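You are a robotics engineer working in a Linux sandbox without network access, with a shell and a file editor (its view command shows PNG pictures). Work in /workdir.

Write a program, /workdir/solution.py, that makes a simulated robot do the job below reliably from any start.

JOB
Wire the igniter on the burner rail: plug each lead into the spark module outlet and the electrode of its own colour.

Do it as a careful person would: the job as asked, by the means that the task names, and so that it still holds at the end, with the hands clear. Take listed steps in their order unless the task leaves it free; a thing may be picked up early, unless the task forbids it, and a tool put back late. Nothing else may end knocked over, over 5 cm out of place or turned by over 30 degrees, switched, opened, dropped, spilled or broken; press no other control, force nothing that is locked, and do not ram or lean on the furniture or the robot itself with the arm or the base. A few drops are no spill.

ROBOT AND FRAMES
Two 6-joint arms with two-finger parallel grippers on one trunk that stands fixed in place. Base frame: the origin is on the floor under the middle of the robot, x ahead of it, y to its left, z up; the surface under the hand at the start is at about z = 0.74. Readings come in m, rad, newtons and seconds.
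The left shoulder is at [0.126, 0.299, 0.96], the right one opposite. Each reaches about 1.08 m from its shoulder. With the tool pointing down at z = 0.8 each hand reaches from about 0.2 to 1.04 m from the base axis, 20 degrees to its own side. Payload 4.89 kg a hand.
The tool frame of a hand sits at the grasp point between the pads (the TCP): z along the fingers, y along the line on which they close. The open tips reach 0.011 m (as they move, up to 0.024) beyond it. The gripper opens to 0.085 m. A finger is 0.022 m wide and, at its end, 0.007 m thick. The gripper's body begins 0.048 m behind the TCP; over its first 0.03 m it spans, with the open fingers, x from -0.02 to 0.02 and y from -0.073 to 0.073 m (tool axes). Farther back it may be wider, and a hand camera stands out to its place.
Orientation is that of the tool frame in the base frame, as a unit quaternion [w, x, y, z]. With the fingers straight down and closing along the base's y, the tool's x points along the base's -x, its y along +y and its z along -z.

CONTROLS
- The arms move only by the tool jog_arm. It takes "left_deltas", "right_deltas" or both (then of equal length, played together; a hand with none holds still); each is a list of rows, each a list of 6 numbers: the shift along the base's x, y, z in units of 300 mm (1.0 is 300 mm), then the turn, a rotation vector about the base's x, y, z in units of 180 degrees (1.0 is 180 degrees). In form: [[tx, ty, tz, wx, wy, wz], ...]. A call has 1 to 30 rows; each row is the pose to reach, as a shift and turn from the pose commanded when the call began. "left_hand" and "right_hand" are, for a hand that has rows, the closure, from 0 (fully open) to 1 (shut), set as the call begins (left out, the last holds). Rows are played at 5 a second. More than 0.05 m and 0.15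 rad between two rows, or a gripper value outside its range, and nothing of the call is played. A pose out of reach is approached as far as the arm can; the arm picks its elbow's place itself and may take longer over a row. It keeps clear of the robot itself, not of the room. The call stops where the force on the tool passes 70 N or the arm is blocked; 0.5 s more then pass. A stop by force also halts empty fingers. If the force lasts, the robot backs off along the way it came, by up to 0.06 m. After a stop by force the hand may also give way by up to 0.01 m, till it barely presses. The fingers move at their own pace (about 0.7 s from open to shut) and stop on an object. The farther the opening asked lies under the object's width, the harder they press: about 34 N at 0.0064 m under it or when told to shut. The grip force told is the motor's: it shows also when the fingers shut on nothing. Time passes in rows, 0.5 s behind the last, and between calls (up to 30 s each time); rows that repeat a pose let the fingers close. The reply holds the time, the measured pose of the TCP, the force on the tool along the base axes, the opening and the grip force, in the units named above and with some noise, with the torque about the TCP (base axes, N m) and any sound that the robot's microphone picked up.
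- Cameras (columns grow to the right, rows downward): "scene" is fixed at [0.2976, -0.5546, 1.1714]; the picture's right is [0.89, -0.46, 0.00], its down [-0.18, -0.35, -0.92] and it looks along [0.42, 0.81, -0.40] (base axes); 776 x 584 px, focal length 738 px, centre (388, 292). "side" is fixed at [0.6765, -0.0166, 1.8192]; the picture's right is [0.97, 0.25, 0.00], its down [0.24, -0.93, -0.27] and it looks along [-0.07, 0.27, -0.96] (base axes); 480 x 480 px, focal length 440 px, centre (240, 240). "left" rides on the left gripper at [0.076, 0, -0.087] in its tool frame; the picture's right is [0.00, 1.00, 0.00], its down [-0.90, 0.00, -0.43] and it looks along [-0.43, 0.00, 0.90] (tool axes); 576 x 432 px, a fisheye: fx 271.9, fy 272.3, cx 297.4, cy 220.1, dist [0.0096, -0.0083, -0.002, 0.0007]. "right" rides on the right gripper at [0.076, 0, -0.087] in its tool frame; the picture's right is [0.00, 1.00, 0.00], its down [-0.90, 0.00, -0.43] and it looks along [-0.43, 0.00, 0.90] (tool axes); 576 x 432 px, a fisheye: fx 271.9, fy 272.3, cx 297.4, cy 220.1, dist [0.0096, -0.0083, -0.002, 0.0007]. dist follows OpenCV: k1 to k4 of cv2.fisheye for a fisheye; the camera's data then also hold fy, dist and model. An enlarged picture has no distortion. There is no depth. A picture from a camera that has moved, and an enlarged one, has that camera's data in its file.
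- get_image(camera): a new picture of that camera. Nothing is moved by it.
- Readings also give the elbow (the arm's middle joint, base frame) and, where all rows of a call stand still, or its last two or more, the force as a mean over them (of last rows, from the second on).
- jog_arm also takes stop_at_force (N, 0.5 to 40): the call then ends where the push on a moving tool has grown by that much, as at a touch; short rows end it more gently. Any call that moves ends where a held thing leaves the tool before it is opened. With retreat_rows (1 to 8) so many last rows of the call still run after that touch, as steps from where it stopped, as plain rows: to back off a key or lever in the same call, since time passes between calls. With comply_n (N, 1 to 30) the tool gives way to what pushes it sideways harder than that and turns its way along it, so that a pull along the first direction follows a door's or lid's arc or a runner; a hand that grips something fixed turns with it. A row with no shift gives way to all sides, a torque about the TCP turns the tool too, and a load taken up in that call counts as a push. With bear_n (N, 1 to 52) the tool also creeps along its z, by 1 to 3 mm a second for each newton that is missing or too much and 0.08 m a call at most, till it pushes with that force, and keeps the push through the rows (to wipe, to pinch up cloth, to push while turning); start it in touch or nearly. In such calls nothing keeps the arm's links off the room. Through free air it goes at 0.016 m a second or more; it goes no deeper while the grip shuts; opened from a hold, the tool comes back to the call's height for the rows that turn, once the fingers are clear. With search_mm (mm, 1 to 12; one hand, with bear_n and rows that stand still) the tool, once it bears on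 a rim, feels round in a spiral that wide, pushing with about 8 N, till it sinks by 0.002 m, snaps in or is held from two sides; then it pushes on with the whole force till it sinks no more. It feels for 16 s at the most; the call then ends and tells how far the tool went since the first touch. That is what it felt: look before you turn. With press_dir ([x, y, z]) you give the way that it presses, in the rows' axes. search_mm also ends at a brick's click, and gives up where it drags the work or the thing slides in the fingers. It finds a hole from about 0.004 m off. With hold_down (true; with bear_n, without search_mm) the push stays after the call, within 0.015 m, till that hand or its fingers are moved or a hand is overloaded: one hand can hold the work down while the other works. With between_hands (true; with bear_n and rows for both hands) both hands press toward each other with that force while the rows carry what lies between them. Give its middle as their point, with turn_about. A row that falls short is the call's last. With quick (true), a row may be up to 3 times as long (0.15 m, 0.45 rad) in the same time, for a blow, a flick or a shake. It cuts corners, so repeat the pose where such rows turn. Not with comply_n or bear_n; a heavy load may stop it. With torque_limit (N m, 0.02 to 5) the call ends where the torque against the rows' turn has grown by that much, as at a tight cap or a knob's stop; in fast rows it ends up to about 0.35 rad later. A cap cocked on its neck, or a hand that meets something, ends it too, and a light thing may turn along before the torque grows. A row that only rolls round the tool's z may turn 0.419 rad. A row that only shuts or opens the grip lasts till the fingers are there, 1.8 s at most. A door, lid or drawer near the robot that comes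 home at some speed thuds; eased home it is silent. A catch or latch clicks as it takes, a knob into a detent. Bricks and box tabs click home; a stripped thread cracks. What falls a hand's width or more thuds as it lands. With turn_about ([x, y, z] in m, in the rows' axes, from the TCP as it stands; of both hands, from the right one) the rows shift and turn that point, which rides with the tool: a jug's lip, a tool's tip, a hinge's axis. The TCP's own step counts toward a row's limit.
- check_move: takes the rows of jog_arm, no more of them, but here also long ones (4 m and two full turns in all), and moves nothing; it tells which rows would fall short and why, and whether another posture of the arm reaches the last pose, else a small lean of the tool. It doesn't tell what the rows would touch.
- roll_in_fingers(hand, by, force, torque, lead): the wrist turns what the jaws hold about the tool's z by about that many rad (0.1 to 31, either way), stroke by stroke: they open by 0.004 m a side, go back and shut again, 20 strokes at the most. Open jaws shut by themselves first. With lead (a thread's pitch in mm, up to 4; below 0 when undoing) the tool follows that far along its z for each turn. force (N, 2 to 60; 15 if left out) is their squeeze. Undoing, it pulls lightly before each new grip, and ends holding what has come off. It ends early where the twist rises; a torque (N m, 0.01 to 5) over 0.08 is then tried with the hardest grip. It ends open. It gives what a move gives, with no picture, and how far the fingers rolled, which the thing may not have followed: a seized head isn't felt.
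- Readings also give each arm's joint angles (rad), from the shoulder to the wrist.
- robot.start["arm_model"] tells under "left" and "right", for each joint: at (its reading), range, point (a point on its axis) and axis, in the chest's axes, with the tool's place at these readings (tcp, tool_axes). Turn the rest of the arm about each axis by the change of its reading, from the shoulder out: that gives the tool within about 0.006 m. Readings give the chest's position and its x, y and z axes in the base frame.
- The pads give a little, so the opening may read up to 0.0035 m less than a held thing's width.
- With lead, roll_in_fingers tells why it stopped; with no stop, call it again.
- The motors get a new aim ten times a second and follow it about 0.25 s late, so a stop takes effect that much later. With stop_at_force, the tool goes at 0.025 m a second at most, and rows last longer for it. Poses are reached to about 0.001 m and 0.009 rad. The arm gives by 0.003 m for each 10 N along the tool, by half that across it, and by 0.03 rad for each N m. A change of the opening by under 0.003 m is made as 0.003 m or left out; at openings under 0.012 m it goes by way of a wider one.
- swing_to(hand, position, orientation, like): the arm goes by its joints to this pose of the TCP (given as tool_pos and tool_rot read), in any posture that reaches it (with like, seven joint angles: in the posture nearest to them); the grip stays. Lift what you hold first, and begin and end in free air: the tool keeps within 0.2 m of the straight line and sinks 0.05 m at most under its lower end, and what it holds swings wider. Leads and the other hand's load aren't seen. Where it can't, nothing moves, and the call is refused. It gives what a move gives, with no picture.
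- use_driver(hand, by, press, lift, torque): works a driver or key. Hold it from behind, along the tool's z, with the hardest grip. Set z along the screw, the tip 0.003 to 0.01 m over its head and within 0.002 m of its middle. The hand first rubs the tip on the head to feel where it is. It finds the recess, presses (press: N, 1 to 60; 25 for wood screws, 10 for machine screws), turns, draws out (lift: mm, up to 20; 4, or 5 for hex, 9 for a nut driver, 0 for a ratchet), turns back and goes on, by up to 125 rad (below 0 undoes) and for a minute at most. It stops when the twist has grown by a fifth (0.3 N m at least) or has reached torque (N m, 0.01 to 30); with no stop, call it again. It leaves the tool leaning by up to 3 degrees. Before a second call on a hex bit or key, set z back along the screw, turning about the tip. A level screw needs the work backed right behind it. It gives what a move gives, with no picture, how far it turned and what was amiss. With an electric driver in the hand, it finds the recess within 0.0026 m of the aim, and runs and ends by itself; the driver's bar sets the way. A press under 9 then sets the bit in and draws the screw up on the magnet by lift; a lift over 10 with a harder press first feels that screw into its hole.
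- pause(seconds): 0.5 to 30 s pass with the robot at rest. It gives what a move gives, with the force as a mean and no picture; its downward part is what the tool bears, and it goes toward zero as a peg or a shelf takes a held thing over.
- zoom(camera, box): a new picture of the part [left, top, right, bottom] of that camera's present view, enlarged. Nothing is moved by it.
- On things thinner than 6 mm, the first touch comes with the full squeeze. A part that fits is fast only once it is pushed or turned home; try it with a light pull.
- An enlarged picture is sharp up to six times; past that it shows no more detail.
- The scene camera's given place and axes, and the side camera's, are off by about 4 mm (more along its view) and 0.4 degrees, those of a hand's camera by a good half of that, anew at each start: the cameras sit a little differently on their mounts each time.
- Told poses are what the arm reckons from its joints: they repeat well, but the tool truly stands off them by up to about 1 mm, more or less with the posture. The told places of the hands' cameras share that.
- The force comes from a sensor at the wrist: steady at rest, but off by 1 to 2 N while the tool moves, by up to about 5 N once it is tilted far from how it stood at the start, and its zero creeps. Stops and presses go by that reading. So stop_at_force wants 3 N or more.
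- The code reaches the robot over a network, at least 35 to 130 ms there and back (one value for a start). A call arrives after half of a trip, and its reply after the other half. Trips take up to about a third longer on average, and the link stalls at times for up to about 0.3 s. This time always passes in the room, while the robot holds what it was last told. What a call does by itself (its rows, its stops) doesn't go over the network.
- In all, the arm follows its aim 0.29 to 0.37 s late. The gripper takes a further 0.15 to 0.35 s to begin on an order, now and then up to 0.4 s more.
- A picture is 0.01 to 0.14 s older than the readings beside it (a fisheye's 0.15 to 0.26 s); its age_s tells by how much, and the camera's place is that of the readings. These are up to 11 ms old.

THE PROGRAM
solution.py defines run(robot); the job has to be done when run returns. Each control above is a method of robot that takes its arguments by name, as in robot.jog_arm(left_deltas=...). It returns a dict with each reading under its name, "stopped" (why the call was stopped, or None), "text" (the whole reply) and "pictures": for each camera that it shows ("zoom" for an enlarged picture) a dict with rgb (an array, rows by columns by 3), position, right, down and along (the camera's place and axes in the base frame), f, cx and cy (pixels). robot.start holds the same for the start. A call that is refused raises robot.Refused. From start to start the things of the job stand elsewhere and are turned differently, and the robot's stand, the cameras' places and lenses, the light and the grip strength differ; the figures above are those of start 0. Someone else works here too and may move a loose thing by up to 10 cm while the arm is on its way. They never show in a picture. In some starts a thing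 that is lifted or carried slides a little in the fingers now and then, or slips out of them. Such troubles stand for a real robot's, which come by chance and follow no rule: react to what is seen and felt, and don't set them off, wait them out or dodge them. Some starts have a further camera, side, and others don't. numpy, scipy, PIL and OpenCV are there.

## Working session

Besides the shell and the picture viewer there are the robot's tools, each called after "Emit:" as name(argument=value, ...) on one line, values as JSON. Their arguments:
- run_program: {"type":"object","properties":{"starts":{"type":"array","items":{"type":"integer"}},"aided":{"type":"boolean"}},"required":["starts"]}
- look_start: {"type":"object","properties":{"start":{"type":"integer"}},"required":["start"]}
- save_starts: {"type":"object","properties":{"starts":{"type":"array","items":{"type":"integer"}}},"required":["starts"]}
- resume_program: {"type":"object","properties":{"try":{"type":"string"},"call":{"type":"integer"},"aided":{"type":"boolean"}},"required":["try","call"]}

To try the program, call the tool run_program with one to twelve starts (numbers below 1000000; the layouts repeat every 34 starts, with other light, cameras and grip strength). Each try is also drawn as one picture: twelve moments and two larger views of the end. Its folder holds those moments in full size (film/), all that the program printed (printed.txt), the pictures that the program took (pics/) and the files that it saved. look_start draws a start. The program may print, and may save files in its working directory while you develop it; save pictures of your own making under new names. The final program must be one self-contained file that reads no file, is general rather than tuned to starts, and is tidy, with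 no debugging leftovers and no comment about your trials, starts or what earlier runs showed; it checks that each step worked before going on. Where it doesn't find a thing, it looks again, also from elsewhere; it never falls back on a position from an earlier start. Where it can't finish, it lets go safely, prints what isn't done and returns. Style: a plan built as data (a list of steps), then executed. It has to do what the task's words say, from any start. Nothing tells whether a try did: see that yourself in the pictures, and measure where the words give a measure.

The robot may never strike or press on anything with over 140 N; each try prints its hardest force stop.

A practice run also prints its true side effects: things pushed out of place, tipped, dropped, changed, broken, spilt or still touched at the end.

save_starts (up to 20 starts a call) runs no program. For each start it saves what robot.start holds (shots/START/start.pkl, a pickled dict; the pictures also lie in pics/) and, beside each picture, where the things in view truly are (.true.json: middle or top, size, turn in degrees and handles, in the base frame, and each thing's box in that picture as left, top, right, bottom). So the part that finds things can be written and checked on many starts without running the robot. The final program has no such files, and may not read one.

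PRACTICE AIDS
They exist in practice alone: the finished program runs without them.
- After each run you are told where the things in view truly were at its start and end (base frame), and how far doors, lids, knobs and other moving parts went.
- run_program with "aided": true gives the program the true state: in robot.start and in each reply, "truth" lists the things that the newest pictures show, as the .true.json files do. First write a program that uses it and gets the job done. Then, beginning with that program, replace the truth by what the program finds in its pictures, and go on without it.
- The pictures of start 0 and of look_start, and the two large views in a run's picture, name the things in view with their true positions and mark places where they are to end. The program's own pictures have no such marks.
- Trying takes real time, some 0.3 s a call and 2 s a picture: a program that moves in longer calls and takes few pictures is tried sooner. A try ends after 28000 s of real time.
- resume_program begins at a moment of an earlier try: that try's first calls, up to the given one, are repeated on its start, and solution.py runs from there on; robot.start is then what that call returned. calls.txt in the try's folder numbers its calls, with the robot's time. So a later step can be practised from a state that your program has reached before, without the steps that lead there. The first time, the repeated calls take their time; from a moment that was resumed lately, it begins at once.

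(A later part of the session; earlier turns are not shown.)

View /workdir/m1.png

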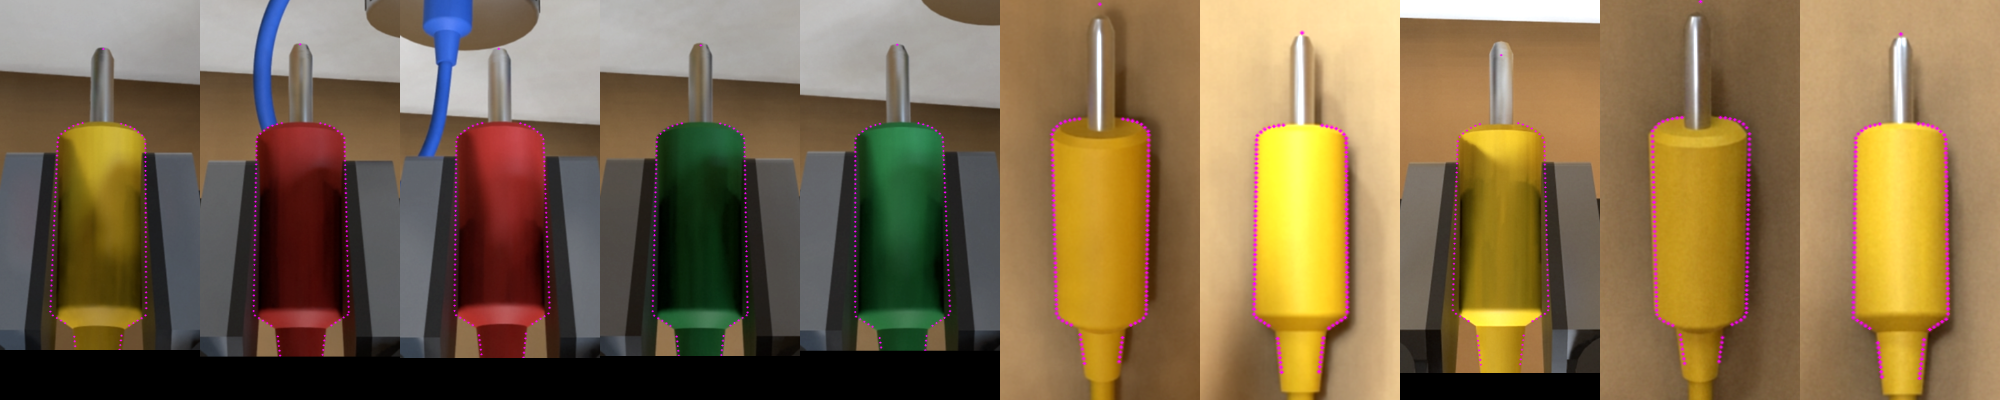

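```bash
cd /workdir && ls -la . src dev runs && cat src/a_head.py src/b_picture.py
```

```text
.:
total 4840
drwxr-xr-x  8 agent agent    4096 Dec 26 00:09 .
drwxr-xr-x 22 root  root     4096 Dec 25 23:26 ..
drwxr-xr-x  2 agent agent    4096 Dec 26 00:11 dev
-rw-r--r--  1 agent agent  930261 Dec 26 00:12 m1.png
-rw-r--r--  1 agent agent 3974968 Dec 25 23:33 m2.png
drwxr-xr-x  2 agent agent    4096 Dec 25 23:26 pics
drwxr-xr-x 13 agent agent    4096 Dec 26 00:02 runs
drwxr-xr-x 36 agent agent    4096 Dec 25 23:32 shots
-rw-r--r--  1 agent agent    7313 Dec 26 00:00 solution.py
drwxr-xr-x  2 agent agent    4096 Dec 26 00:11 src
drwxr-xr-x  3 agent agent    4096 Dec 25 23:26 start0
-rw-r--r--  1 agent agent    1197 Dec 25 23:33 summ.py

dev:
total 84
drwxr-xr-x 2 agent agent 4096 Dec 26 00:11 .
drwxr-xr-x 8 agent agent 4096 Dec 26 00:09 ..
-rw-r--r-- 1 agent agent 1688 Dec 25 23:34 base.py
-rw-r--r-- 1 agent agent 1000 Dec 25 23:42 c1.py
-rw-r--r-- 1 agent agent 1769 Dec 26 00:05 c2.py
-rw-r--r-- 1 agent agent 1897 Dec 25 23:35 cam.py
-rw-r--r-- 1 agent agent 1539 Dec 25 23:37 kin.py
-rw-r--r-- 1 agent agent 1369 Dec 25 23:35 m1.py
-rw-r--r-- 1 agent agent  499 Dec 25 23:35 mont.py
-rw-r--r-- 1 agent agent 1027 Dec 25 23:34 p1.py
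-rw-r--r-- 1 agent agent 1909 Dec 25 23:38 p2.py
-rw-r--r-- 1 agent agent  526 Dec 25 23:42 p3.py
-rw-r--r-- 1 agent agent 5571 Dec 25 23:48 p4.py
-rw-r--r-- 1 agent agent 5625 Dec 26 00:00 p5.py
-rw-r--r-- 1 agent agent  831 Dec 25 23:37 r1.py
-rw-r--r-- 1 agent agent  607 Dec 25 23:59 sh.py
-rw-r--r-- 1 agent agent 3371 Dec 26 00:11 t_plug.py
-rw-r--r-- 1 agent agent 1580 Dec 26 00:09 t_rail.py
-rw-r--r-- 1 agent agent  965 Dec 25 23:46 w1.py

runs:
total 52
drwxr-xr-x 13 agent agent 4096 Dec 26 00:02 .
drwxr-xr-x  8 agent agent 4096 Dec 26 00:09 ..
drwxr-xr-x  3 agent agent 4096 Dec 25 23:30 002_start1
drwxr-xr-x  4 agent agent 4096 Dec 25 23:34 004_start0
drwxr-xr-x  4 agent agent 4096 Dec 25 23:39 005_start0
drwxr-xr-x  4 agent agent 4096 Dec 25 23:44 006_start0
drwxr-xr-x  4 agent agent 4096 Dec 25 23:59 007_start0
drwxr-xr-x  4 agent agent 4096 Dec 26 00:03 008_start11
drwxr-xr-x  4 agent agent 4096 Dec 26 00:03 008_start2
drwxr-xr-x  4 agent agent 4096 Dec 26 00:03 008_start27
drwxr-xr-x  4 agent agent 4096 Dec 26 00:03 008_start29
drwxr-xr-x  4 agent agent 4096 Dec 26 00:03 008_start6
drwxr-xr-x  4 agent agent 4096 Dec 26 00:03 008_start7

src:
total 36
drwxr-xr-x 2 agent agent 4096 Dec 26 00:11 .
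drwxr-xr-x 8 agent agent 4096 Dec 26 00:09 ..
-rw-r--r-- 1 agent agent 1793 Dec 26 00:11 a_head.py
-rw-r--r-- 1 agent agent 4228 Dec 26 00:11 b_picture.py
-rw-r--r-- 1 agent agent 6891 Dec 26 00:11 c_rail.py
-rw-r--r-- 1 agent agent 7390 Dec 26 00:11 d_plug.py
"""Wire the igniter: plug each lead into the outlet and the electrode of its colour.

The left hand does the work and looks with its own camera. A lying plug is taken with the
fingers leaning back over its cord, so that a quarter turn of the wrist stands it on its pin.
"""
from dataclasses import dataclass
from itertools import permutations

import cv2
import numpy as np
from scipy import ndimage
from scipy.optimize import least_squares
from scipy.spatial.transform import Rotation

COLOURS = ("red", "green", "blue", "yellow")
UP = np.array([0.0, 0.0, 1.0])
TABLE_HEIGHT = 0.74

# The rail in its own axes: x from the outlets to the burners, z up from the sockets' mouths.
SOCKET_HEIGHT = 0.0525
SOCKETS = np.array([[-0.065, 0.034 * k, 0.0] for k in (-1.5, -0.5, 0.5, 1.5)]
                   + [[0.007, 0.076 * k, 0.0] for k in (-1.5, -0.5, 0.5, 1.5)])
ROWS = {"outlet": (0, 1, 2, 3), "electrode": (4, 5, 6, 7)}
HOLE_RADIUS = 0.003
TRAY_SIZE, TRAY_RIM, TRAY_FLOOR = (0.24, 0.27), 0.014, 0.004

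# A plug's outline as (distance behind the body's front face, radius) for its three parts.
PIN_LENGTH, BODY_LENGTH, BODY_RADIUS = 0.015, 0.027, 0.0065
PIN = ((-0.015, 0.0008), (-0.0135, 0.0018), (0.0, 0.0018))
BODY = ((0.0, 0.0057), (0.0008, 0.0065), (0.026, 0.0065), (0.028, 0.0033))
SLEEVE = ((0.028, 0.0033), (0.035, 0.0024))
COLOURED = 0.29


def unit(v):
    return v / np.maximum(np.linalg.norm(v, axis=-1, keepdims=True), 1e-12)


def turn(vector):
    return Rotation.from_rotvec(vector).as_matrix()


def yawed(angle):
    return turn([0.0, 0.0, angle])


def heading(angle):
    return np.array([np.cos(angle), np.sin(angle), 0.0])


def wrapped(angle):
    return (angle + np.pi) % (2 * np.pi) - np.pi


def grid(*axes):
    return np.stack(np.meshgrid(*axes, indexing="ij"), -1)


# ---------------------------------------------------------------- pictures

def table_white(rgb):
    """The camera's colour cast, from the bright and nearly grey pixels."""
    pixels = rgb.reshape(-1, 3).astype(float)
    top = pixels.max(1)
    grey = (top - pixels.min(1) < 0.35 * top) & (top < 250) & (top > 0.55 * np.percentile(top, 95))
    if grey.sum() < 200:
        return np.ones(3)
    return np.median(pixels[grey] / pixels[grey].mean(1, keepdims=True), axis=0)


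def excess(rgb, colour):
    """By how much a colour stands out in pixels."""
    r, g, b = np.moveaxis(rgb, -1, 0)
    if colour == "red":
        amount = r - np.maximum(g, b) - 0.6 * np.abs(g - b)
    elif colour == "green":
        amount = 1.4 * (g - np.maximum(r, b))
    elif colour == "blue":
        amount = b - 0.5 * (r + g) - 0.8 * np.maximum(r - g, 0)
    else:
        amount = np.minimum(1.5 * g - b - 0.5 * r, r - b - 2 * np.maximum(g - r, 0))
    return np.maximum(amount, 0)


class Picture:
    """A white-balanced picture with its camera model."""

    def __init__(self, data, white=None):
        white = table_white(data["rgb"]) if white is None else white
        self.rgb = cv2.GaussianBlur(data["rgb"].astype(np.float32), (0, 0), 0.7) / white.astype(np.float32)
        self.position = np.array(data["position"], float)
        u, _, vt = np.linalg.svd(np.array([data["right"], data["down"], data["along"]], float))
        self.axes = u @ vt
        self.focal = np.array([data["f"], data.get("fy", data["f"])], float)
        self.centre = np.array([data["cx"], data["cy"]], float) - 0.5
        self.dist = np.array(data["dist"], float) if data.get("model") == "fisheye" else None
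        self.maps = {}

    def remount(self, tool_axes, error):
        """Correct the camera's place by a shift and a turn, given in the tool's axes."""
        self.position = self.position + tool_axes @ error[:3]
        self.axes = self.axes @ turn(tool_axes @ error[3:]).T
        return self

    def bend(self, angle):
        return 1 + angle ** 2 * np.polyval(self.dist[::-1], angle ** 2)

    def project(self, points):
        local = (np.asarray(points) - self.position) @ self.axes.T
        if self.dist is None:
            scale = 1 / np.maximum(local[..., 2], 1e-4)
        else:
            off_axis = np.maximum(np.hypot(local[..., 0], local[..., 1]), 1e-9)
            angle = np.minimum(np.arctan2(off_axis, local[..., 2]), 1.6)
            scale = angle * self.bend(angle) / off_axis
        return self.centre + self.focal * local[..., :2] * scale[..., None]

    def rays(self, pixels):
        flat = (np.asarray(pixels, float) - self.centre) / self.focal
        if self.dist is not None:
            bent = np.maximum(np.linalg.norm(flat, axis=-1, keepdims=True), 1e-9)
            angle = bent
            for _ in range(5):
                angle = bent / self.bend(angle)
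            flat = flat * np.tan(np.minimum(angle, 1.5)) / bent
        return unit(np.concatenate([flat, np.ones_like(flat[..., :1])], -1)) @ self.axes

    def at_height(self, pixels, z):
        rays = self.rays(pixels)
        return self.position + rays * ((z - self.position[2]) / np.minimum(rays[..., 2:], -1e-3))

    def shows(self, points, margin=0):
        pixels = self.project(points)
        return np.all((pixels >= margin) & (pixels <= np.array(self.rgb.shape[1::-1]) - 1 - margin), axis=-1)

    def strength(self, colour):
        """How much each pixel has of a colour, whatever its shading: about 0.5 on a plug."""
        if colour not in self.maps:
            self.maps[colour] = excess(self.rgb, colour) / (self.rgb.max(2) + 12)
        return self.maps[colour]

    def sample(self, image, points):
        return read(image, self.project(points))


def read(image, pixels):
    """An image's values at pixel places, 0 outside it."""
    if image.ndim == 3:
        return np.stack([read(image[..., k], pixels) for k in range(image.shape[2])], -1)
    return ndimage.map_coordinates(image, [pixels[..., 1], pixels[..., 0]], order=1)


def ground(z, step):
    """A level grid of points over all that the arms can reach."""
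    return grid(np.arange(0.2, 1.25, step), np.arange(-0.7, 1.3, step), [z])[:, :, 0]
```

```bash
cd /workdir && cat src/c_rail.py src/d_plug.py
```

```text
# ---------------------------------------------------------------- finding the rail, table and trays

@dataclass
class Rail:
    origin: np.ndarray
    yaw: float

    def to_base(self, points):
        return self.origin + np.asarray(points) @ yawed(self.yaw).T

    @property
    def sockets(self):
        return self.to_base(SOCKETS)


def find_rail(picture, z):
    """How many sockets' coloured patches fit the rail's pattern, and the rail's rough pose."""
    step = 0.0015
    points = ground(z, step)
    pixels = picture.project(points)
    patches = []
    for colour in COLOURS:
        mask = ndimage.binary_fill_holes(read(picture.strength(colour), pixels) > 0.22)
        mask = cv2.morphologyEx(mask.astype(np.uint8), cv2.MORPH_OPEN, np.ones((5, 5), np.uint8))
        _, _, stats, middles = cv2.connectedComponentsWithStats(mask)
        for (_, _, width, height, area), (column, row) in zip(stats[1:], middles[1:]):
            if area * step ** 2 > 1.2e-4 and max(width, height) * step < 0.045:
                patches.append(complex(*points[0, 0, :2]) + step * complex(row, column))
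    patches, layout = np.array(patches), SOCKETS[:, 0] + 1j * SOCKETS[:, 1]
    best, rail = 0.0, None
    for first, second in permutations(patches, 2):
        for a, b in permutations(layout, 2):
            if a.imag < b.imag and abs(abs(second - first) - abs(b - a)) < 0.008:
                spin = np.exp(1j * np.angle((second - first) / (b - a)))
                misses = np.abs((first + spin * (layout - a))[:, None] - patches).min(1)
                votes = np.clip(1.2 - misses / 0.01, 0, 1).sum()
                if votes > best:
                    origin = (first + second - spin * (a + b)) / 2
                    best, rail = votes, Rail(np.array([origin.real, origin.imag, z]), float(np.angle(spin)))
    return best, rail


def socket_colours(pictures, rail):
    """Which socket of each row has which colour."""
    ring = np.array([0.007 * heading(a) for a in np.linspace(0, 2 * np.pi, 12, endpoint=False)])
    seen = {colour: sum(p.sample(p.strength(colour), rail.sockets[:, None] + ring).mean(1) for p in pictures)
            / len(pictures) for colour in COLOURS}
    found = {}
    for row, members in ROWS.items():
        order = max(permutations(members), key=lambda o: sum(seen[c][k] for c, k in zip(COLOURS, o)))
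        found.update({(c, row): k for c, k in zip(COLOURS, order) if seen[c][k] > 0.1})
    return found


def find_holes(picture, rail, colours, reach):
    """The pixels of the open holes that show within reach of where the rail's pose puts them."""
    step, half = 0.0003, 24
    span = np.arange(-half, half + 1) * step
    pattern = np.clip((np.hypot(*np.meshgrid(span, span)) - HOLE_RADIUS) / 0.001 + 0.5, 0, 1).astype(np.float32)
    count = half + int(reach / step)
    span = np.arange(-count, count + 1) * step
    holes = {}
    for (colour, _), index in colours.items():
        if not picture.shows(rail.sockets[index], 12):
            continue
        patch = picture.sample(picture.strength(colour), rail.to_base(SOCKETS[index] + grid(span, span, [0])[:, :, 0]))
        match = cv2.matchTemplate(patch, pattern, cv2.TM_CCOEFF_NORMED)
        row, column = np.unravel_index(match.argmax(), match.shape)
        window = patch[row:row + 2 * half + 1, column:column + 2 * half + 1]
        if match[row, column] > 0.7 and np.median(window) > 0.15 and 0 < min(row, column) \
                and max(row, column) < len(match) - 1:
            row, column = ndimage.center_of_mass(np.maximum(match - match[row, column] + 0.08, 0))
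            shift = np.array([row + half - count, column + half - count, 0]) * step
            holes[index] = picture.project(rail.to_base(SOCKETS[index] + shift))
    return holes


def fit_rail_and_mount(views, rail):
    """The rail's pose and the error of the camera's mount that together explain all holes seen.

    A view is (picture, tool axes, holes). Also returns the misses, in metres.
    """
    def misses(x):
        sockets = Rail(x[:3], x[3]).sockets
        found = []
        for picture, tool_axes, holes in views:
            rays = picture.rays(list(holes.values())) @ turn(tool_axes @ x[7:]).T
            found.append(np.cross(sockets[list(holes)] - picture.position - tool_axes @ x[4:7], rays))
        return np.concatenate(found)

    def errors(x):
        return np.r_[misses(x).ravel() / 0.0005, x[4:7] / 0.003, x[7:] / 0.004]

    x = least_squares(errors, np.r_[rail.origin, rail.yaw, np.zeros(6)], loss="soft_l1", x_scale=0.001).x
    return Rail(x[:3], x[3]), x[4:], np.linalg.norm(misses(x), axis=1)


def shifted_rail(picture, rail, holes):
    """The rail's pose moved over the table so as to fit the holes of one picture."""
    seen = picture.at_height(list(holes.values()), rail.origin[2])

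    def errors(x):
        moved = Rail(rail.origin + [x[0], x[1], 0], rail.yaw + x[2])
        return np.r_[(moved.sockets[list(holes)] - seen)[:, :2].ravel() / 0.0005, x[2] / 0.02]

    x = least_squares(errors, np.zeros(3), loss="soft_l1", x_scale=0.001).x
    return Rail(rail.origin + [x[0], x[1], 0], rail.yaw + x[2])


def find_table(picture, z):
    """The lowest and the highest corner of as much of the table's top as shows."""
    points = ground(z, 0.004)
    rgb = picture.sample(picture.rgb, points)
    top = rgb.max(2)
    grey = (top - rgb.min(2) < 0.2 * top) & (top > 0.5 * np.percentile(picture.rgb.max(2), 95))
    labels, count = ndimage.label(ndimage.binary_opening(grey, np.ones((5, 5))))
    if count == 0:
        return None
    seen = points[labels == 1 + np.bincount(labels.ravel())[1:].argmax()][:, :2]
    return np.percentile(seen, [0.2, 99.8], axis=0)


@dataclass
class Tray:
    middle: np.ndarray
    yaw: float
    size: np.ndarray


def find_trays(picture, z, table):
    """The trays that show whole: brown rectangles on the table."""
    step = 0.0015
    points = ground(z + TRAY_RIM, step)
    r, g, b = np.moveaxis(picture.sample(picture.rgb, points), -1, 0)
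    brown = (r - b > 0.24 * (r + 12)) & np.all((points[..., :2] > table[0] + 0.006) & (points[..., :2] < table[1]), -1)
    brown = cv2.morphologyEx(brown.astype(np.uint8), cv2.MORPH_CLOSE, np.ones((3, 3), np.uint8))
    brown = cv2.morphologyEx(ndimage.binary_fill_holes(brown).astype(np.uint8), cv2.MORPH_OPEN,
                             cv2.getStructuringElement(cv2.MORPH_ELLIPSE, (13, 13)))
    trays = []
    for outline in cv2.findContours(brown, cv2.RETR_EXTERNAL, cv2.CHAIN_APPROX_NONE)[0]:
        edge = points[outline[:, 0, 1], outline[:, 0, 0], :2].astype(np.float32)
        middle, size, angle = cv2.minAreaRect(edge)
        if np.abs(np.sort(size) - TRAY_SIZE).max() < 0.025:
            size = np.array(TRAY_SIZE if size[0] < size[1] else TRAY_SIZE[::-1])
            trays.append(Tray(np.r_[middle, z], np.radians(angle), size))
    return trays


# ---------------------------------------------------------------- finding plugs

@dataclass
class Plug:
    """The middle of the body's front face, and the direction from the pin to the cord."""
    front: np.ndarray
    axis: np.ndarray

    def at(self, distance):
        return self.front + np.multiply.outer(distance, self.axis)

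    @property
    def tip(self):
        return self.at(-PIN_LENGTH)

    @property
    def middle(self):
        return self.at(BODY_LENGTH / 2)

    def moved(self, change):
        axis = turn(change[3:]) @ self.axis
        return Plug(self.middle + change[:3] - axis * BODY_LENGTH / 2, axis)


def plug_patches(picture, colour, z):
    """Rays through the patches of a colour that are as thick as a plug at about that height."""
    depth = cv2.distanceTransform((picture.strength(colour) > COLOURED).astype(np.uint8), cv2.DIST_L2, 5)
    rows, columns = np.nonzero(depth > 1.5)
    distance = np.linalg.norm(picture.at_height(np.c_[columns, rows], z) - picture.position, axis=1)
    thick = np.zeros(depth.shape, np.uint8)
    thick[rows, columns] = (depth[rows, columns] * distance / picture.focal[0] > 0.0042) & (distance < 0.8)
    _, _, stats, middles = cv2.connectedComponentsWithStats(thick)
    return [picture.rays(middle) for middle, area in zip(middles[1:], stats[1:, 4]) if area > 5]


def likeness(picture, colour, fronts, axes):
    """How well plugs at these poses match the picture: 1 where colour fills them and nothing else."""
    inside = [(s, t) for s in (0.002, 0.008, 0.014, 0.02, 0.025) for t in (-0.0045, 0, 0.0045)]
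    inside += [(s, 0) for s in (0.03, 0.032, 0.034, 0.037, 0.04)]
    outside = [(s, t) for s in (0.002, 0.014, 0.025) for t in (-0.009, 0.009)]
    outside += [(s, t) for s in (0.034, 0.038) for t in (-0.0058, 0.0058)]
    outside += [(s, t) for s in (-0.007, -0.011) for t in (-0.003, 0, 0.003)]
    along, aside = np.array(inside + outside).T[..., None]
    fronts, axes = fronts[..., None, :], axes[..., None, :]
    points = fronts + along * axes + aside * unit(np.cross(axes, fronts - picture.position))
    filled = np.clip((picture.sample(picture.strength(colour), points) - COLOURED) / 0.14 + 0.5, 0, 1)
    return filled[..., :len(inside)].mean(-1) - filled[..., len(inside):].mean(-1)


def best_plug(pictures, colour, middles, rises):
    """Of all plugs about these middles, turned any way, the one most like the pictures."""
    way, rise = np.moveaxis(grid(np.radians(np.arange(0, 360, 7.5)), np.radians(rises)).reshape(-1, 2), -1, 0)
    axes = np.c_[np.cos(way) * np.cos(rise), np.sin(way) * np.cos(rise), np.sin(rise)]
    fronts = np.reshape(middles, (-1, 1, 1, 3)) - axes * np.array([0.011, 0.0135, 0.016])[:, None, None]
    axes = np.broadcast_to(axes, fronts.shape).reshape(-1, 3)
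    fronts = fronts.reshape(-1, 3)
    scores = np.mean([likeness(picture, colour, fronts, axes) for picture in pictures], axis=0)
    return scores.max(), Plug(fronts[scores.argmax()], axes[scores.argmax()])


def outline(picture, plug):
    """Points on the outline of a plug's body and sleeve, with the outward directions in the picture."""
    first = unit(np.cross(plug.axis, plug.front - picture.position))
    angles = np.linspace(0, 2 * np.pi, 72, endpoint=False)[:, None]
    circle = np.cos(angles) * first + np.sin(angles) * np.cross(plug.axis, first)
    parts = []
    for part in (BODY, SLEEVE, PIN):
        points = np.concatenate([plug.at(s) + radius * circle for s, radius in part])
        points = points[cv2.convexHull(picture.project(points).astype(np.float32), returnPoints=False).ravel()]
        parts.append(np.r_[points, points[:1]])
    hulls = [picture.project(points).astype(np.float32) for points in parts]
    spacing = 0.0007 * picture.focal[0] / np.linalg.norm(plug.middle - picture.position)
    found = []
    for k in (0, 1):
        run = np.r_[0, np.cumsum(np.linalg.norm(np.diff(hulls[k], axis=0), axis=1))]
        for length in np.arange(0.5 * spacing, run[-1], spacing):
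            i = np.searchsorted(run, length) - 1
            point = parts[k][i] + (parts[k][i + 1] - parts[k][i]) * (length - run[i]) / (run[i + 1] - run[i])
            dx, dy = unit(hulls[k][i + 1] - hulls[k][i])
            pixel = tuple(map(float, picture.project(point)))
            hidden = any(cv2.pointPolygonTest(hulls[j], pixel, True) > -spacing for j in range(3) if j != k)
            if not hidden and (point - plug.front) @ plug.axis < SLEEVE[-1][0] - 0.001:
                found.append(np.r_[point, dy, -dx])
    return np.array(found)[:, :3], np.array(found)[:, 3:]


def edges(picture, colour, plug, reach, held):
    """Outline points of a plug, each with the normal of a plane through the camera and the true edge."""
    points, outward = outline(picture, plug)
    if held:
        along = (points - plug.front) @ plug.axis
        free = (along < 0.004) | (along > 0.0255)
        points, outward = points[free], outward[free]
    scale = picture.focal[0] / np.linalg.norm(plug.middle - picture.position)
    steps = np.arange(-reach * scale - 3, reach * scale + 3.01, 0.5)
    pixels = picture.project(points)
    rgb = read(picture.rgb, pixels[:, None] + steps[:, None] * outward[:, None])
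    amount = excess(rgb, colour)
    strength = amount / (rgb.max(2) + 12)
    fall = -ndimage.gaussian_filter1d(amount, 2.0, axis=1, order=1, mode="nearest")
    within = ndimage.shift(strength, (0, 6), order=0, mode="nearest")
    beyond = ndimage.shift(strength, (0, -6), order=0, mode="nearest")
    fall = np.maximum(fall, 0) * np.clip((within - beyond) / 0.15, 0, 1) * (within > COLOURED)
    peak = (fall * np.exp(-0.5 * (steps / steps[-1]) ** 2)).argmax(1)
    near = fall * (np.abs(np.arange(len(steps)) - peak[:, None]) <= 3)
    seen = near.sum(1) > 1.5
    pixels = (pixels + outward * (near @ steps / np.maximum(near.sum(1), 1e-9))[:, None])[seen]
    tangent = outward[seen] @ [[0, 1], [-1, 0]]
    return points[seen], unit(np.cross(picture.rays(pixels), picture.rays(pixels + tangent))), len(points)


def fit_plug(pictures, colour, plug, held=False, doubt=(0.01, 0.5)):
    """Fit a plug to its outlines. Returns it and the least share of an outline that it explains.

    doubt is how far (m, rad) the given pose may be off.
    """
    start = plug
    for reach in (0.003, 0.003, 0.0015, 0.001, 0.0006, 0.0006):
        seen = [edges(picture, colour, plug, reach, held) for picture in pictures]
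        for _ in range(1):
            points, normals = (np.concatenate([s[k] for s in seen]) for k in (0, 1))
            gaps = [np.sum((s[0] - picture.position) * s[1], 1) for s, picture in zip(seen, pictures)]
            slopes = np.c_[normals, np.cross(points - plug.middle, normals)]
            prior = 1 / np.repeat(doubt, 3)
            drift = np.r_[plug.middle - start.middle, np.cross(start.axis, plug.axis)]
            change = np.zeros(6)
            for _ in range(6):
                misses = np.concatenate(gaps) + slopes @ change
                weights = 1 / 0.0003 / np.sqrt(1 + (misses / (reach / 4)) ** 2)
                change = np.linalg.lstsq(np.r_[slopes * weights[:, None], np.diag(prior)],
                                         -np.r_[np.concatenate(gaps) * weights, drift * prior], rcond=None)[0]
        plug = plug.moved(change)
    return plug, min(np.sum(np.abs(gap) < 0.0004) / s[2] for gap, s in zip(gaps, seen))
```

```bash
cd /workdir && cat dev/base.py dev/p4.py dev/kin.py dev/c2.py dev/sh.py dev/mont.py
```

```text
import numpy as np, cv2, pickle, time
from scipy.spatial.transform import Rotation as Rot, Slerp

def quat_to_R(q): return Rot.from_quat([q[1],q[2],q[3],q[0]]).as_matrix()
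def R_to_quat(R):
    x,y,z,w=Rot.from_matrix(R).as_quat(); return [float(w),float(x),float(y),float(z)]
def rotv(v): return Rot.from_rotvec(v).as_matrix()
DOWN=np.diag([-1.,1.,-1.])
def tool_R(yaw,pitch):
    # pitch>0: fingers point away from the robot
    return rotv([0,0,yaw])@rotv([0,-pitch,0])@DOWN

class Arm:
    def __init__(s,robot,side):
        s.robot=robot; s.side=side; s.last=robot.start
        s.p=np.array(robot.start[side+'_tool_pos']); s.R=quat_to_R(robot.start[side+'_tool_rot'])
    def meas(s):
        return np.array(s.last[s.side+'_tool_pos']), quat_to_R(s.last[s.side+'_tool_rot'])
    def rows(s,p,R,step=0.04,turn=0.13):
        d=np.array(p)-s.p; w=Rot.from_matrix(R@s.R.T).as_rotvec()
        n=int(max(1,np.ceil(np.linalg.norm(d)/step),np.ceil(np.linalg.norm(w)/turn)))
        return [list(d*k/n/0.3)+list(w*k/n/np.pi) for k in range(1,n+1)]
    def go(s,p,R=None,hand=None,step=0.04,turn=0.13,hold=0,**kw):
        R=s.R if R is None else R
        while True:
            rows=s.rows(p,R,step,turn); rows+= [rows[-1]]*hold
            part=rows[:30]
            a={s.side+'_deltas':[[float(x) for x in r] for r in part]}
            if hand is not None: a[s.side+'_hand']=float(hand)
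            s.last=s.robot.jog_arm(**a,**kw)
            if s.last['stopped']:
                s.p,s.R=s.meas(); print('STOP',s.last['stopped']); return s.last
            s.p=s.p+np.array(part[-1][:3])*0.3; s.R=rotv(np.array(part[-1][3:])*np.pi)@s.R
            if len(rows)<=30: return s.last
import json
def rod(a,t):
    K=np.array([[0,-a[2],a[1]],[a[2],0,-a[0]],[-a[1],a[0],0]]); return np.eye(3)+np.sin(t)*K+(1-np.cos(t))*K@K
class Kin:
    def __init__(s,start,side):
        m=start['arm_model'][side]; s.idx=[i for i,r in enumerate(m['range']) if r[1]>r[0]]
        s.at=np.array(m['at'])[s.idx]; s.rng=np.array(m['range'])[s.idx]
        c=np.array(start['chest position']); s.pt=np.array(m['point'])[s.idx]+c
        s.ax=np.array(m['axis'])[s.idx]; s.ax/=np.linalg.norm(s.ax,axis=1,keepdims=True)
        s.tcp=np.array(m['tcp'])+c; s.R0=np.array(m['tool_axes']).T
    def fk(s,q):
        R=np.eye(3); t=np.zeros(3); P=[];A=[]
        for i in range(6):
            P.append(R@s.pt[i]+t); A.append(R@s.ax[i])
            Q=rod(s.ax[i],q[i]-s.at[i]); t=t+R@(s.pt[i]-Q@s.pt[i]); R=R@Q
        return R@s.tcp+t,R@s.R0,np.array(P),np.array(A)
    def ik(s,p,R,q,n=40):
        q=q.copy()
        for _ in range(n):
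            p0,R0,P,A=s.fk(q); e=np.r_[p-p0,0.3*Rot.from_matrix(R@R0.T).as_rotvec()]
            if np.linalg.norm(e)<2e-4: return q,q[2]>0.25
            J=np.vstack([np.cross(A,p0-P).T,0.3*A.T]); dq=np.linalg.solve(J.T@J+1e-4*np.eye(6),J.T@e)
            q=np.clip(q+dq*min(1,0.4/np.abs(dq).max()),s.rng[:,0],s.rng[:,1])
        return q,False
def st(r,tag=''):
    print(tag,'t',r['clock'],'F',r['left_ft_force'],'gap',r['left_finger_gap'], [l for l in r['text'].split('\n') if not l.startswith(('left_','right_','chest','clock','left joints'))])
CAM=np.array([0.076,0,-0.087])
def run(robot):
    L=Arm(robot,'left'); Rr=Arm(robot,'right'); K=Kin(robot.start,'left'); log=[]
    Rr.go([0.35,-0.45,1.1])
    def keep(r,tag):
        for c,p in r['pictures'].items(): log.append(dict(tag=tag,pic=p,truth=r['truth'],tool=L.meas(),gap=L.last['left_finger_gap']))
        return r
    def T(r): return r['truth']['things'] if isinstance(r['truth'],dict) else r['truth']
    def full(tag): return keep(robot.get_image(camera='left'),tag)
    def zoom(tag,cx,cy,h): return keep(robot.zoom(camera='left',box=[cx-h,cy-h,cx+h,cy+h]),tag)
    def look(X,dist,yaw,pitch,off=0.27):
        R=tool_R(yaw,pitch); a=0.4445-off; d=R@np.array([-np.sin(a),0,np.cos(a)])
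        L.go(np.array(X)-dist*d-R@CAM,R,hold=2)
    look([0.72,0.35,0.76],0.42,0,-0.1); r=full('overview')
    rail=[t for t in T(r) if t['name']=='burner rail'][0]; ry=np.radians(rail['yaw']+90); rc=np.array(rail['centre'][:2]+[0.7925])
    Rz=rotv([0,0,ry]); sock={}
    for i,c in enumerate(['yellow','blue','red','green']): sock[c,0]=rc+Rz@[-0.0655,0.034*(i-1.5),0]
    for i,c in enumerate(['blue','green','yellow','red']): sock[c,1]=rc+Rz@[0.007,0.0765*(i-1.5),0]
    mid=rc+Rz@[-0.03,0,0]
    for yaw,pitch in [(0,-0.17),(1.4,0),(-1.4,0),(0,0.7)]:
        if yaw<0: look(mid,0.24,0,0)
        look(mid,0.24,ry+yaw,pitch); zoom('rail',297,146,140)
    done=[]; tall=0
    for col in ['blue','yellow','red','green']:
        side=1 if col in('blue','yellow') else -1
        for end in (0,1):
            look(rc+Rz@[0,side*0.27,-0.04],0.30,0,-0.1); r=full('tray '+col)
            P=[t for t in T(r) if t['name']==col+' plug' and not(t['tilt']<20 and t['centre'][2]>0.79)]
            t=min(P,key=lambda t:np.linalg.norm(np.array(t['centre'])-rc)); c=np.array(t['centre'])+[0,0,0.0003]
            lead=[x for x in T(r) if x['name']==col+' igniter lead']
            yaw=np.radians(t['yaw']+90); yaw=(yaw+np.pi)%(2*np.pi)-np.pi; el=np.radians(90-t['tilt'])
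            if end:
                e=min(lead[0]['corners'],key=lambda k:abs(np.linalg.norm(k-c)-0.024)); d=np.array(e)-c
                print('yaw',np.degrees(yaw),'from lead',np.degrees(np.arctan2(d[1],d[0]))); yaw=np.arctan2(d[1],d[0])
            print(col,end,'plug',t['centre'],'rail frame',np.round(Rz.T@(c-rc),3),t['yaw'],t['tilt'])
            u=np.array([np.cos(yaw)*np.cos(el),np.sin(yaw)*np.cos(el),np.sin(el)]); n=np.cross(u,[-np.sin(yaw),np.cos(yaw),0]); front=c-0.010*u
            for al in np.radians(np.arange(50 if end else 45,10,-5)):
                R=tool_R(yaw,-(al-el)); corner=front+u*(0.022*np.cos(al)+0.004)-0.0052*n
                p=corner+0.011*R[:,0]-0.0237*R[:,2]
                if K.ik(p+[0,0,0.06],R,K.at)[1] and K.ik(p,R,K.at)[1]: break
            print('alpha',np.degrees(al))
            look(c,0.17,yaw,0.15); zoom('plug1 '+col,297,146,60)
            L.go(p+[0,0,0.06],R,hand=1-0.030/0.085,hold=2); zoom('plug2 '+col,297,205,75)
            L.go(p+[0,0,0.015],R)
            st(L.go(p,R,step=0.01,stop_at_force=4),'down')
            st(L.go(L.p,R,hand=1),'grip'); zoom('held0 '+col,297,250,52)
            tip=R.T@(front-0.015*u-L.p)
            R2=tool_R(ry,np.pi/2-al); S=sock[col,end]; q=S-R2@tip
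            h=0.065 if done else 0.03
            toward=(q-L.p)*[1,1,0]; toward/=np.linalg.norm(toward)
            L.go(L.p+[0,0,0.05]+0.02*toward*end,R)
            w=L.p+0.3*(q-L.p); w[2]=q[2]+h+0.01
            L.go(w,R2,hold=2); zoom('held1 '+col,297,250,52)
            st(L.go(q+[0,0,h],R2,hold=2),'hover'); zoom('hover '+col,297,170,130)
            keep(robot.zoom(camera='side',box=[120,120,360,360]),'side')
            L.go(q+[0,0,0.004],R2,step=0.02)
            r=L.go(L.p,R2,hold=10,bear_n=20,search_mm=4,press_dir=[0,0,-1]); st(r,'insert')
            L.p,_=L.meas()
            L.go(L.p,R2,hand=1-0.022/0.085)
            st(L.go(L.p-0.05*R2[:,2],R2),'out')
            L.go(L.p+[0,0,0.08],R2); done.append((col,end))
            look(mid,0.26,ry,-0.1); zoom('after '+col,297,146,140)
    full('end')
    pickle.dump(log,open('log_%d.pkl'%int(rc[1]*1000),'wb'))
import numpy as np, pickle, json, glob
from scipy.spatial.transform import Rotation as Rot
def rod(a,t):
    K=np.array([[0,-a[2],a[1]],[a[2],0,-a[0]],[-a[1],a[0],0]]); return np.eye(3)+np.sin(t)*K+(1-np.cos(t))*K@K
class Kin:
    def __init__(s,start,side):
        m=start['arm_model'][side]; s.idx=[i for i,r in enumerate(m['range']) if r[1]>r[0]]
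        s.at=np.array(m['at'])[s.idx]; s.rng=np.array(m['range'])[s.idx]
        c=np.array(start['chest position']); s.pt=np.array(m['point'])[s.idx]+c
        s.ax=np.array(m['axis'])[s.idx]; s.ax/=np.linalg.norm(s.ax,axis=1,keepdims=True)
        s.tcp=np.array(m['tcp'])+c; s.R0=np.array(m['tool_axes']).T
    def fk(s,q):
        R=np.eye(3); t=np.zeros(3); P=[];A=[]
        for i in range(6):
            P.append(R@s.pt[i]+t); A.append(R@s.ax[i])
            Q=rod(s.ax[i],q[i]-s.at[i]); t=t+R@(s.pt[i]-Q@s.pt[i]); R=R@Q
        return R@s.tcp+t,R@s.R0,np.array(P),np.array(A)
    def ik(s,p,R,q,n=40):
        q=q.copy()
        for _ in range(n):
            p0,R0,P,A=s.fk(q); e=np.r_[p-p0,0.3*Rot.from_matrix(R@R0.T).as_rotvec()]
            if np.linalg.norm(e)<2e-4: return q,True
            J=np.vstack([np.cross(A,p0-P).T,0.3*A.T]); dq=np.linalg.solve(J.T@J+1e-4*np.eye(6),J.T@e)
            q=np.clip(q+dq*min(1,0.4/np.abs(dq).max()),s.rng[:,0],s.rng[:,1])
        return q,False
def things(s):
    T={}
    for f in glob.glob(f'shots/{s}/pics/*.true.json'):
        for t in json.load(open(f))['things']: T[(t['name'],tuple(t['centre']))]=t
    return list(T.values())
import sys; sys.path.insert(0,'dev')
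from cam import *
import pickle,glob
def logs():
    out={0:pickle.load(open('runs/007_start0/log_288.pkl','rb'))}
    for s in (2,6,7,11,27,29): out[s]=pickle.load(open(glob.glob(f'runs/008_start{s}/log*')[0],'rb'))
    return out
def white(p):
    a=p['rgb'].reshape(-1,3).astype(float); top=a.max(1); sat=(top-a.min(1))/(top+1)
    m=(sat<0.35)&(top<250)&(top>0.55*np.percentile(top,95)); w=np.median(a[m]/a[m].mean(1,keepdims=True),0); return w
def strength(rgb,w,col):
    a=cv2.GaussianBlur(rgb.astype(np.float32),(0,0),0.8)/w.astype(np.float32); r,g,b=a[...,0],a[...,1],a[...,2]; top=a.max(2)+12
    if col=='red': s=(r-np.maximum(g,b)-0.6*np.abs(g-b))
    if col=='green': s=1.4*(g-np.maximum(r,b))
    if col=='blue': s=1.0*(b-0.5*(r+g))-0.8*np.maximum(r-g,0)
    if col=='yellow': s=np.minimum((g-b)-0.5*(r-g),r-b-2*np.maximum(g-r,0))
    return s/top
if __name__=='__main__':
    Lg=logs(); rows=[]
    for s,log in Lg.items():
        w=white(log[0]['pic']); print(s,w.round(3),[white(e['pic']).round(2) for e in log if e['tag'].startswith('tray ')][:2])
        ims=[]
        idx=(10,12,14,15) if s else (21,22,32,25)
        for i in idx:
            f=strength(log[i]['pic']['rgb'],w,'yellow'); ims.append(f)
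        for col in ('red','green','blue'): ims.append(strength(log[16 if s else 66]['pic']['rgb'] if col=='blue' else log[6 if s else 45]['pic']['rgb'],w,col))
        rows.append(np.hstack([cv2.resize(cv2.applyColorMap(np.clip(f*255/0.8,0,255).astype(np.uint8),cv2.COLORMAP_TURBO),(200,200),interpolation=cv2.INTER_AREA) for f in ims]))
    bar=cv2.applyColorMap(np.tile(np.linspace(0,255,1400).astype(np.uint8),(20,1)),cv2.COLORMAP_TURBO); bar[:,::175]=255
    cv2.imwrite('m1.png',np.vstack(rows+[bar]))
import sys,pickle,glob,cv2,numpy as np,re
log=pickle.load(open(glob.glob(sys.argv[1]+'/log*.pkl')[0],'rb')); pat=sys.argv[2]; n=int(sys.argv[3]); h=int(sys.argv[4]); ims=[]
for i,e in enumerate(log):
    if re.match(pat,e['tag']):
        im=e['pic']['rgb'][:,:,::-1]; s=h/im.shape[0]; im=cv2.resize(im,None,fx=s,fy=s,interpolation=cv2.INTER_AREA); cv2.putText(im,f"{i} {e['tag']}",(4,14),0,0.45,(0,255,255),1); ims.append(im)
rows=[np.hstack(ims[i:i+n]) for i in range(0,len(ims),n)]
W=max(r.shape[1] for r in rows)
cv2.imwrite('m1.png',np.vstack([np.pad(r,((0,0),(0,W-r.shape[1]),(0,0))) for r in rows]))
import sys,cv2,numpy as np
out=sys.argv[1]; n=int(sys.argv[2]); h=int(sys.argv[3]); ims=[]
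for f in sys.argv[4:]:
    im=cv2.imread(f); s=h/im.shape[0]; im=cv2.resize(im,None,fx=s,fy=s,interpolation=cv2.INTER_AREA if s<1 else cv2.INTER_CUBIC)
    cv2.putText(im,f.split('/')[-1],(4,14),0,0.45,(0,255,255),1); ims.append(im)
rows=[np.hstack(ims[i:i+n]) for i in range(0,len(ims),n)]
W=max(r.shape[1] for r in rows)
cv2.imwrite(out,np.vstack([np.pad(r,((0,0),(0,W-r.shape[1]),(0,0))) for r in rows]))
```

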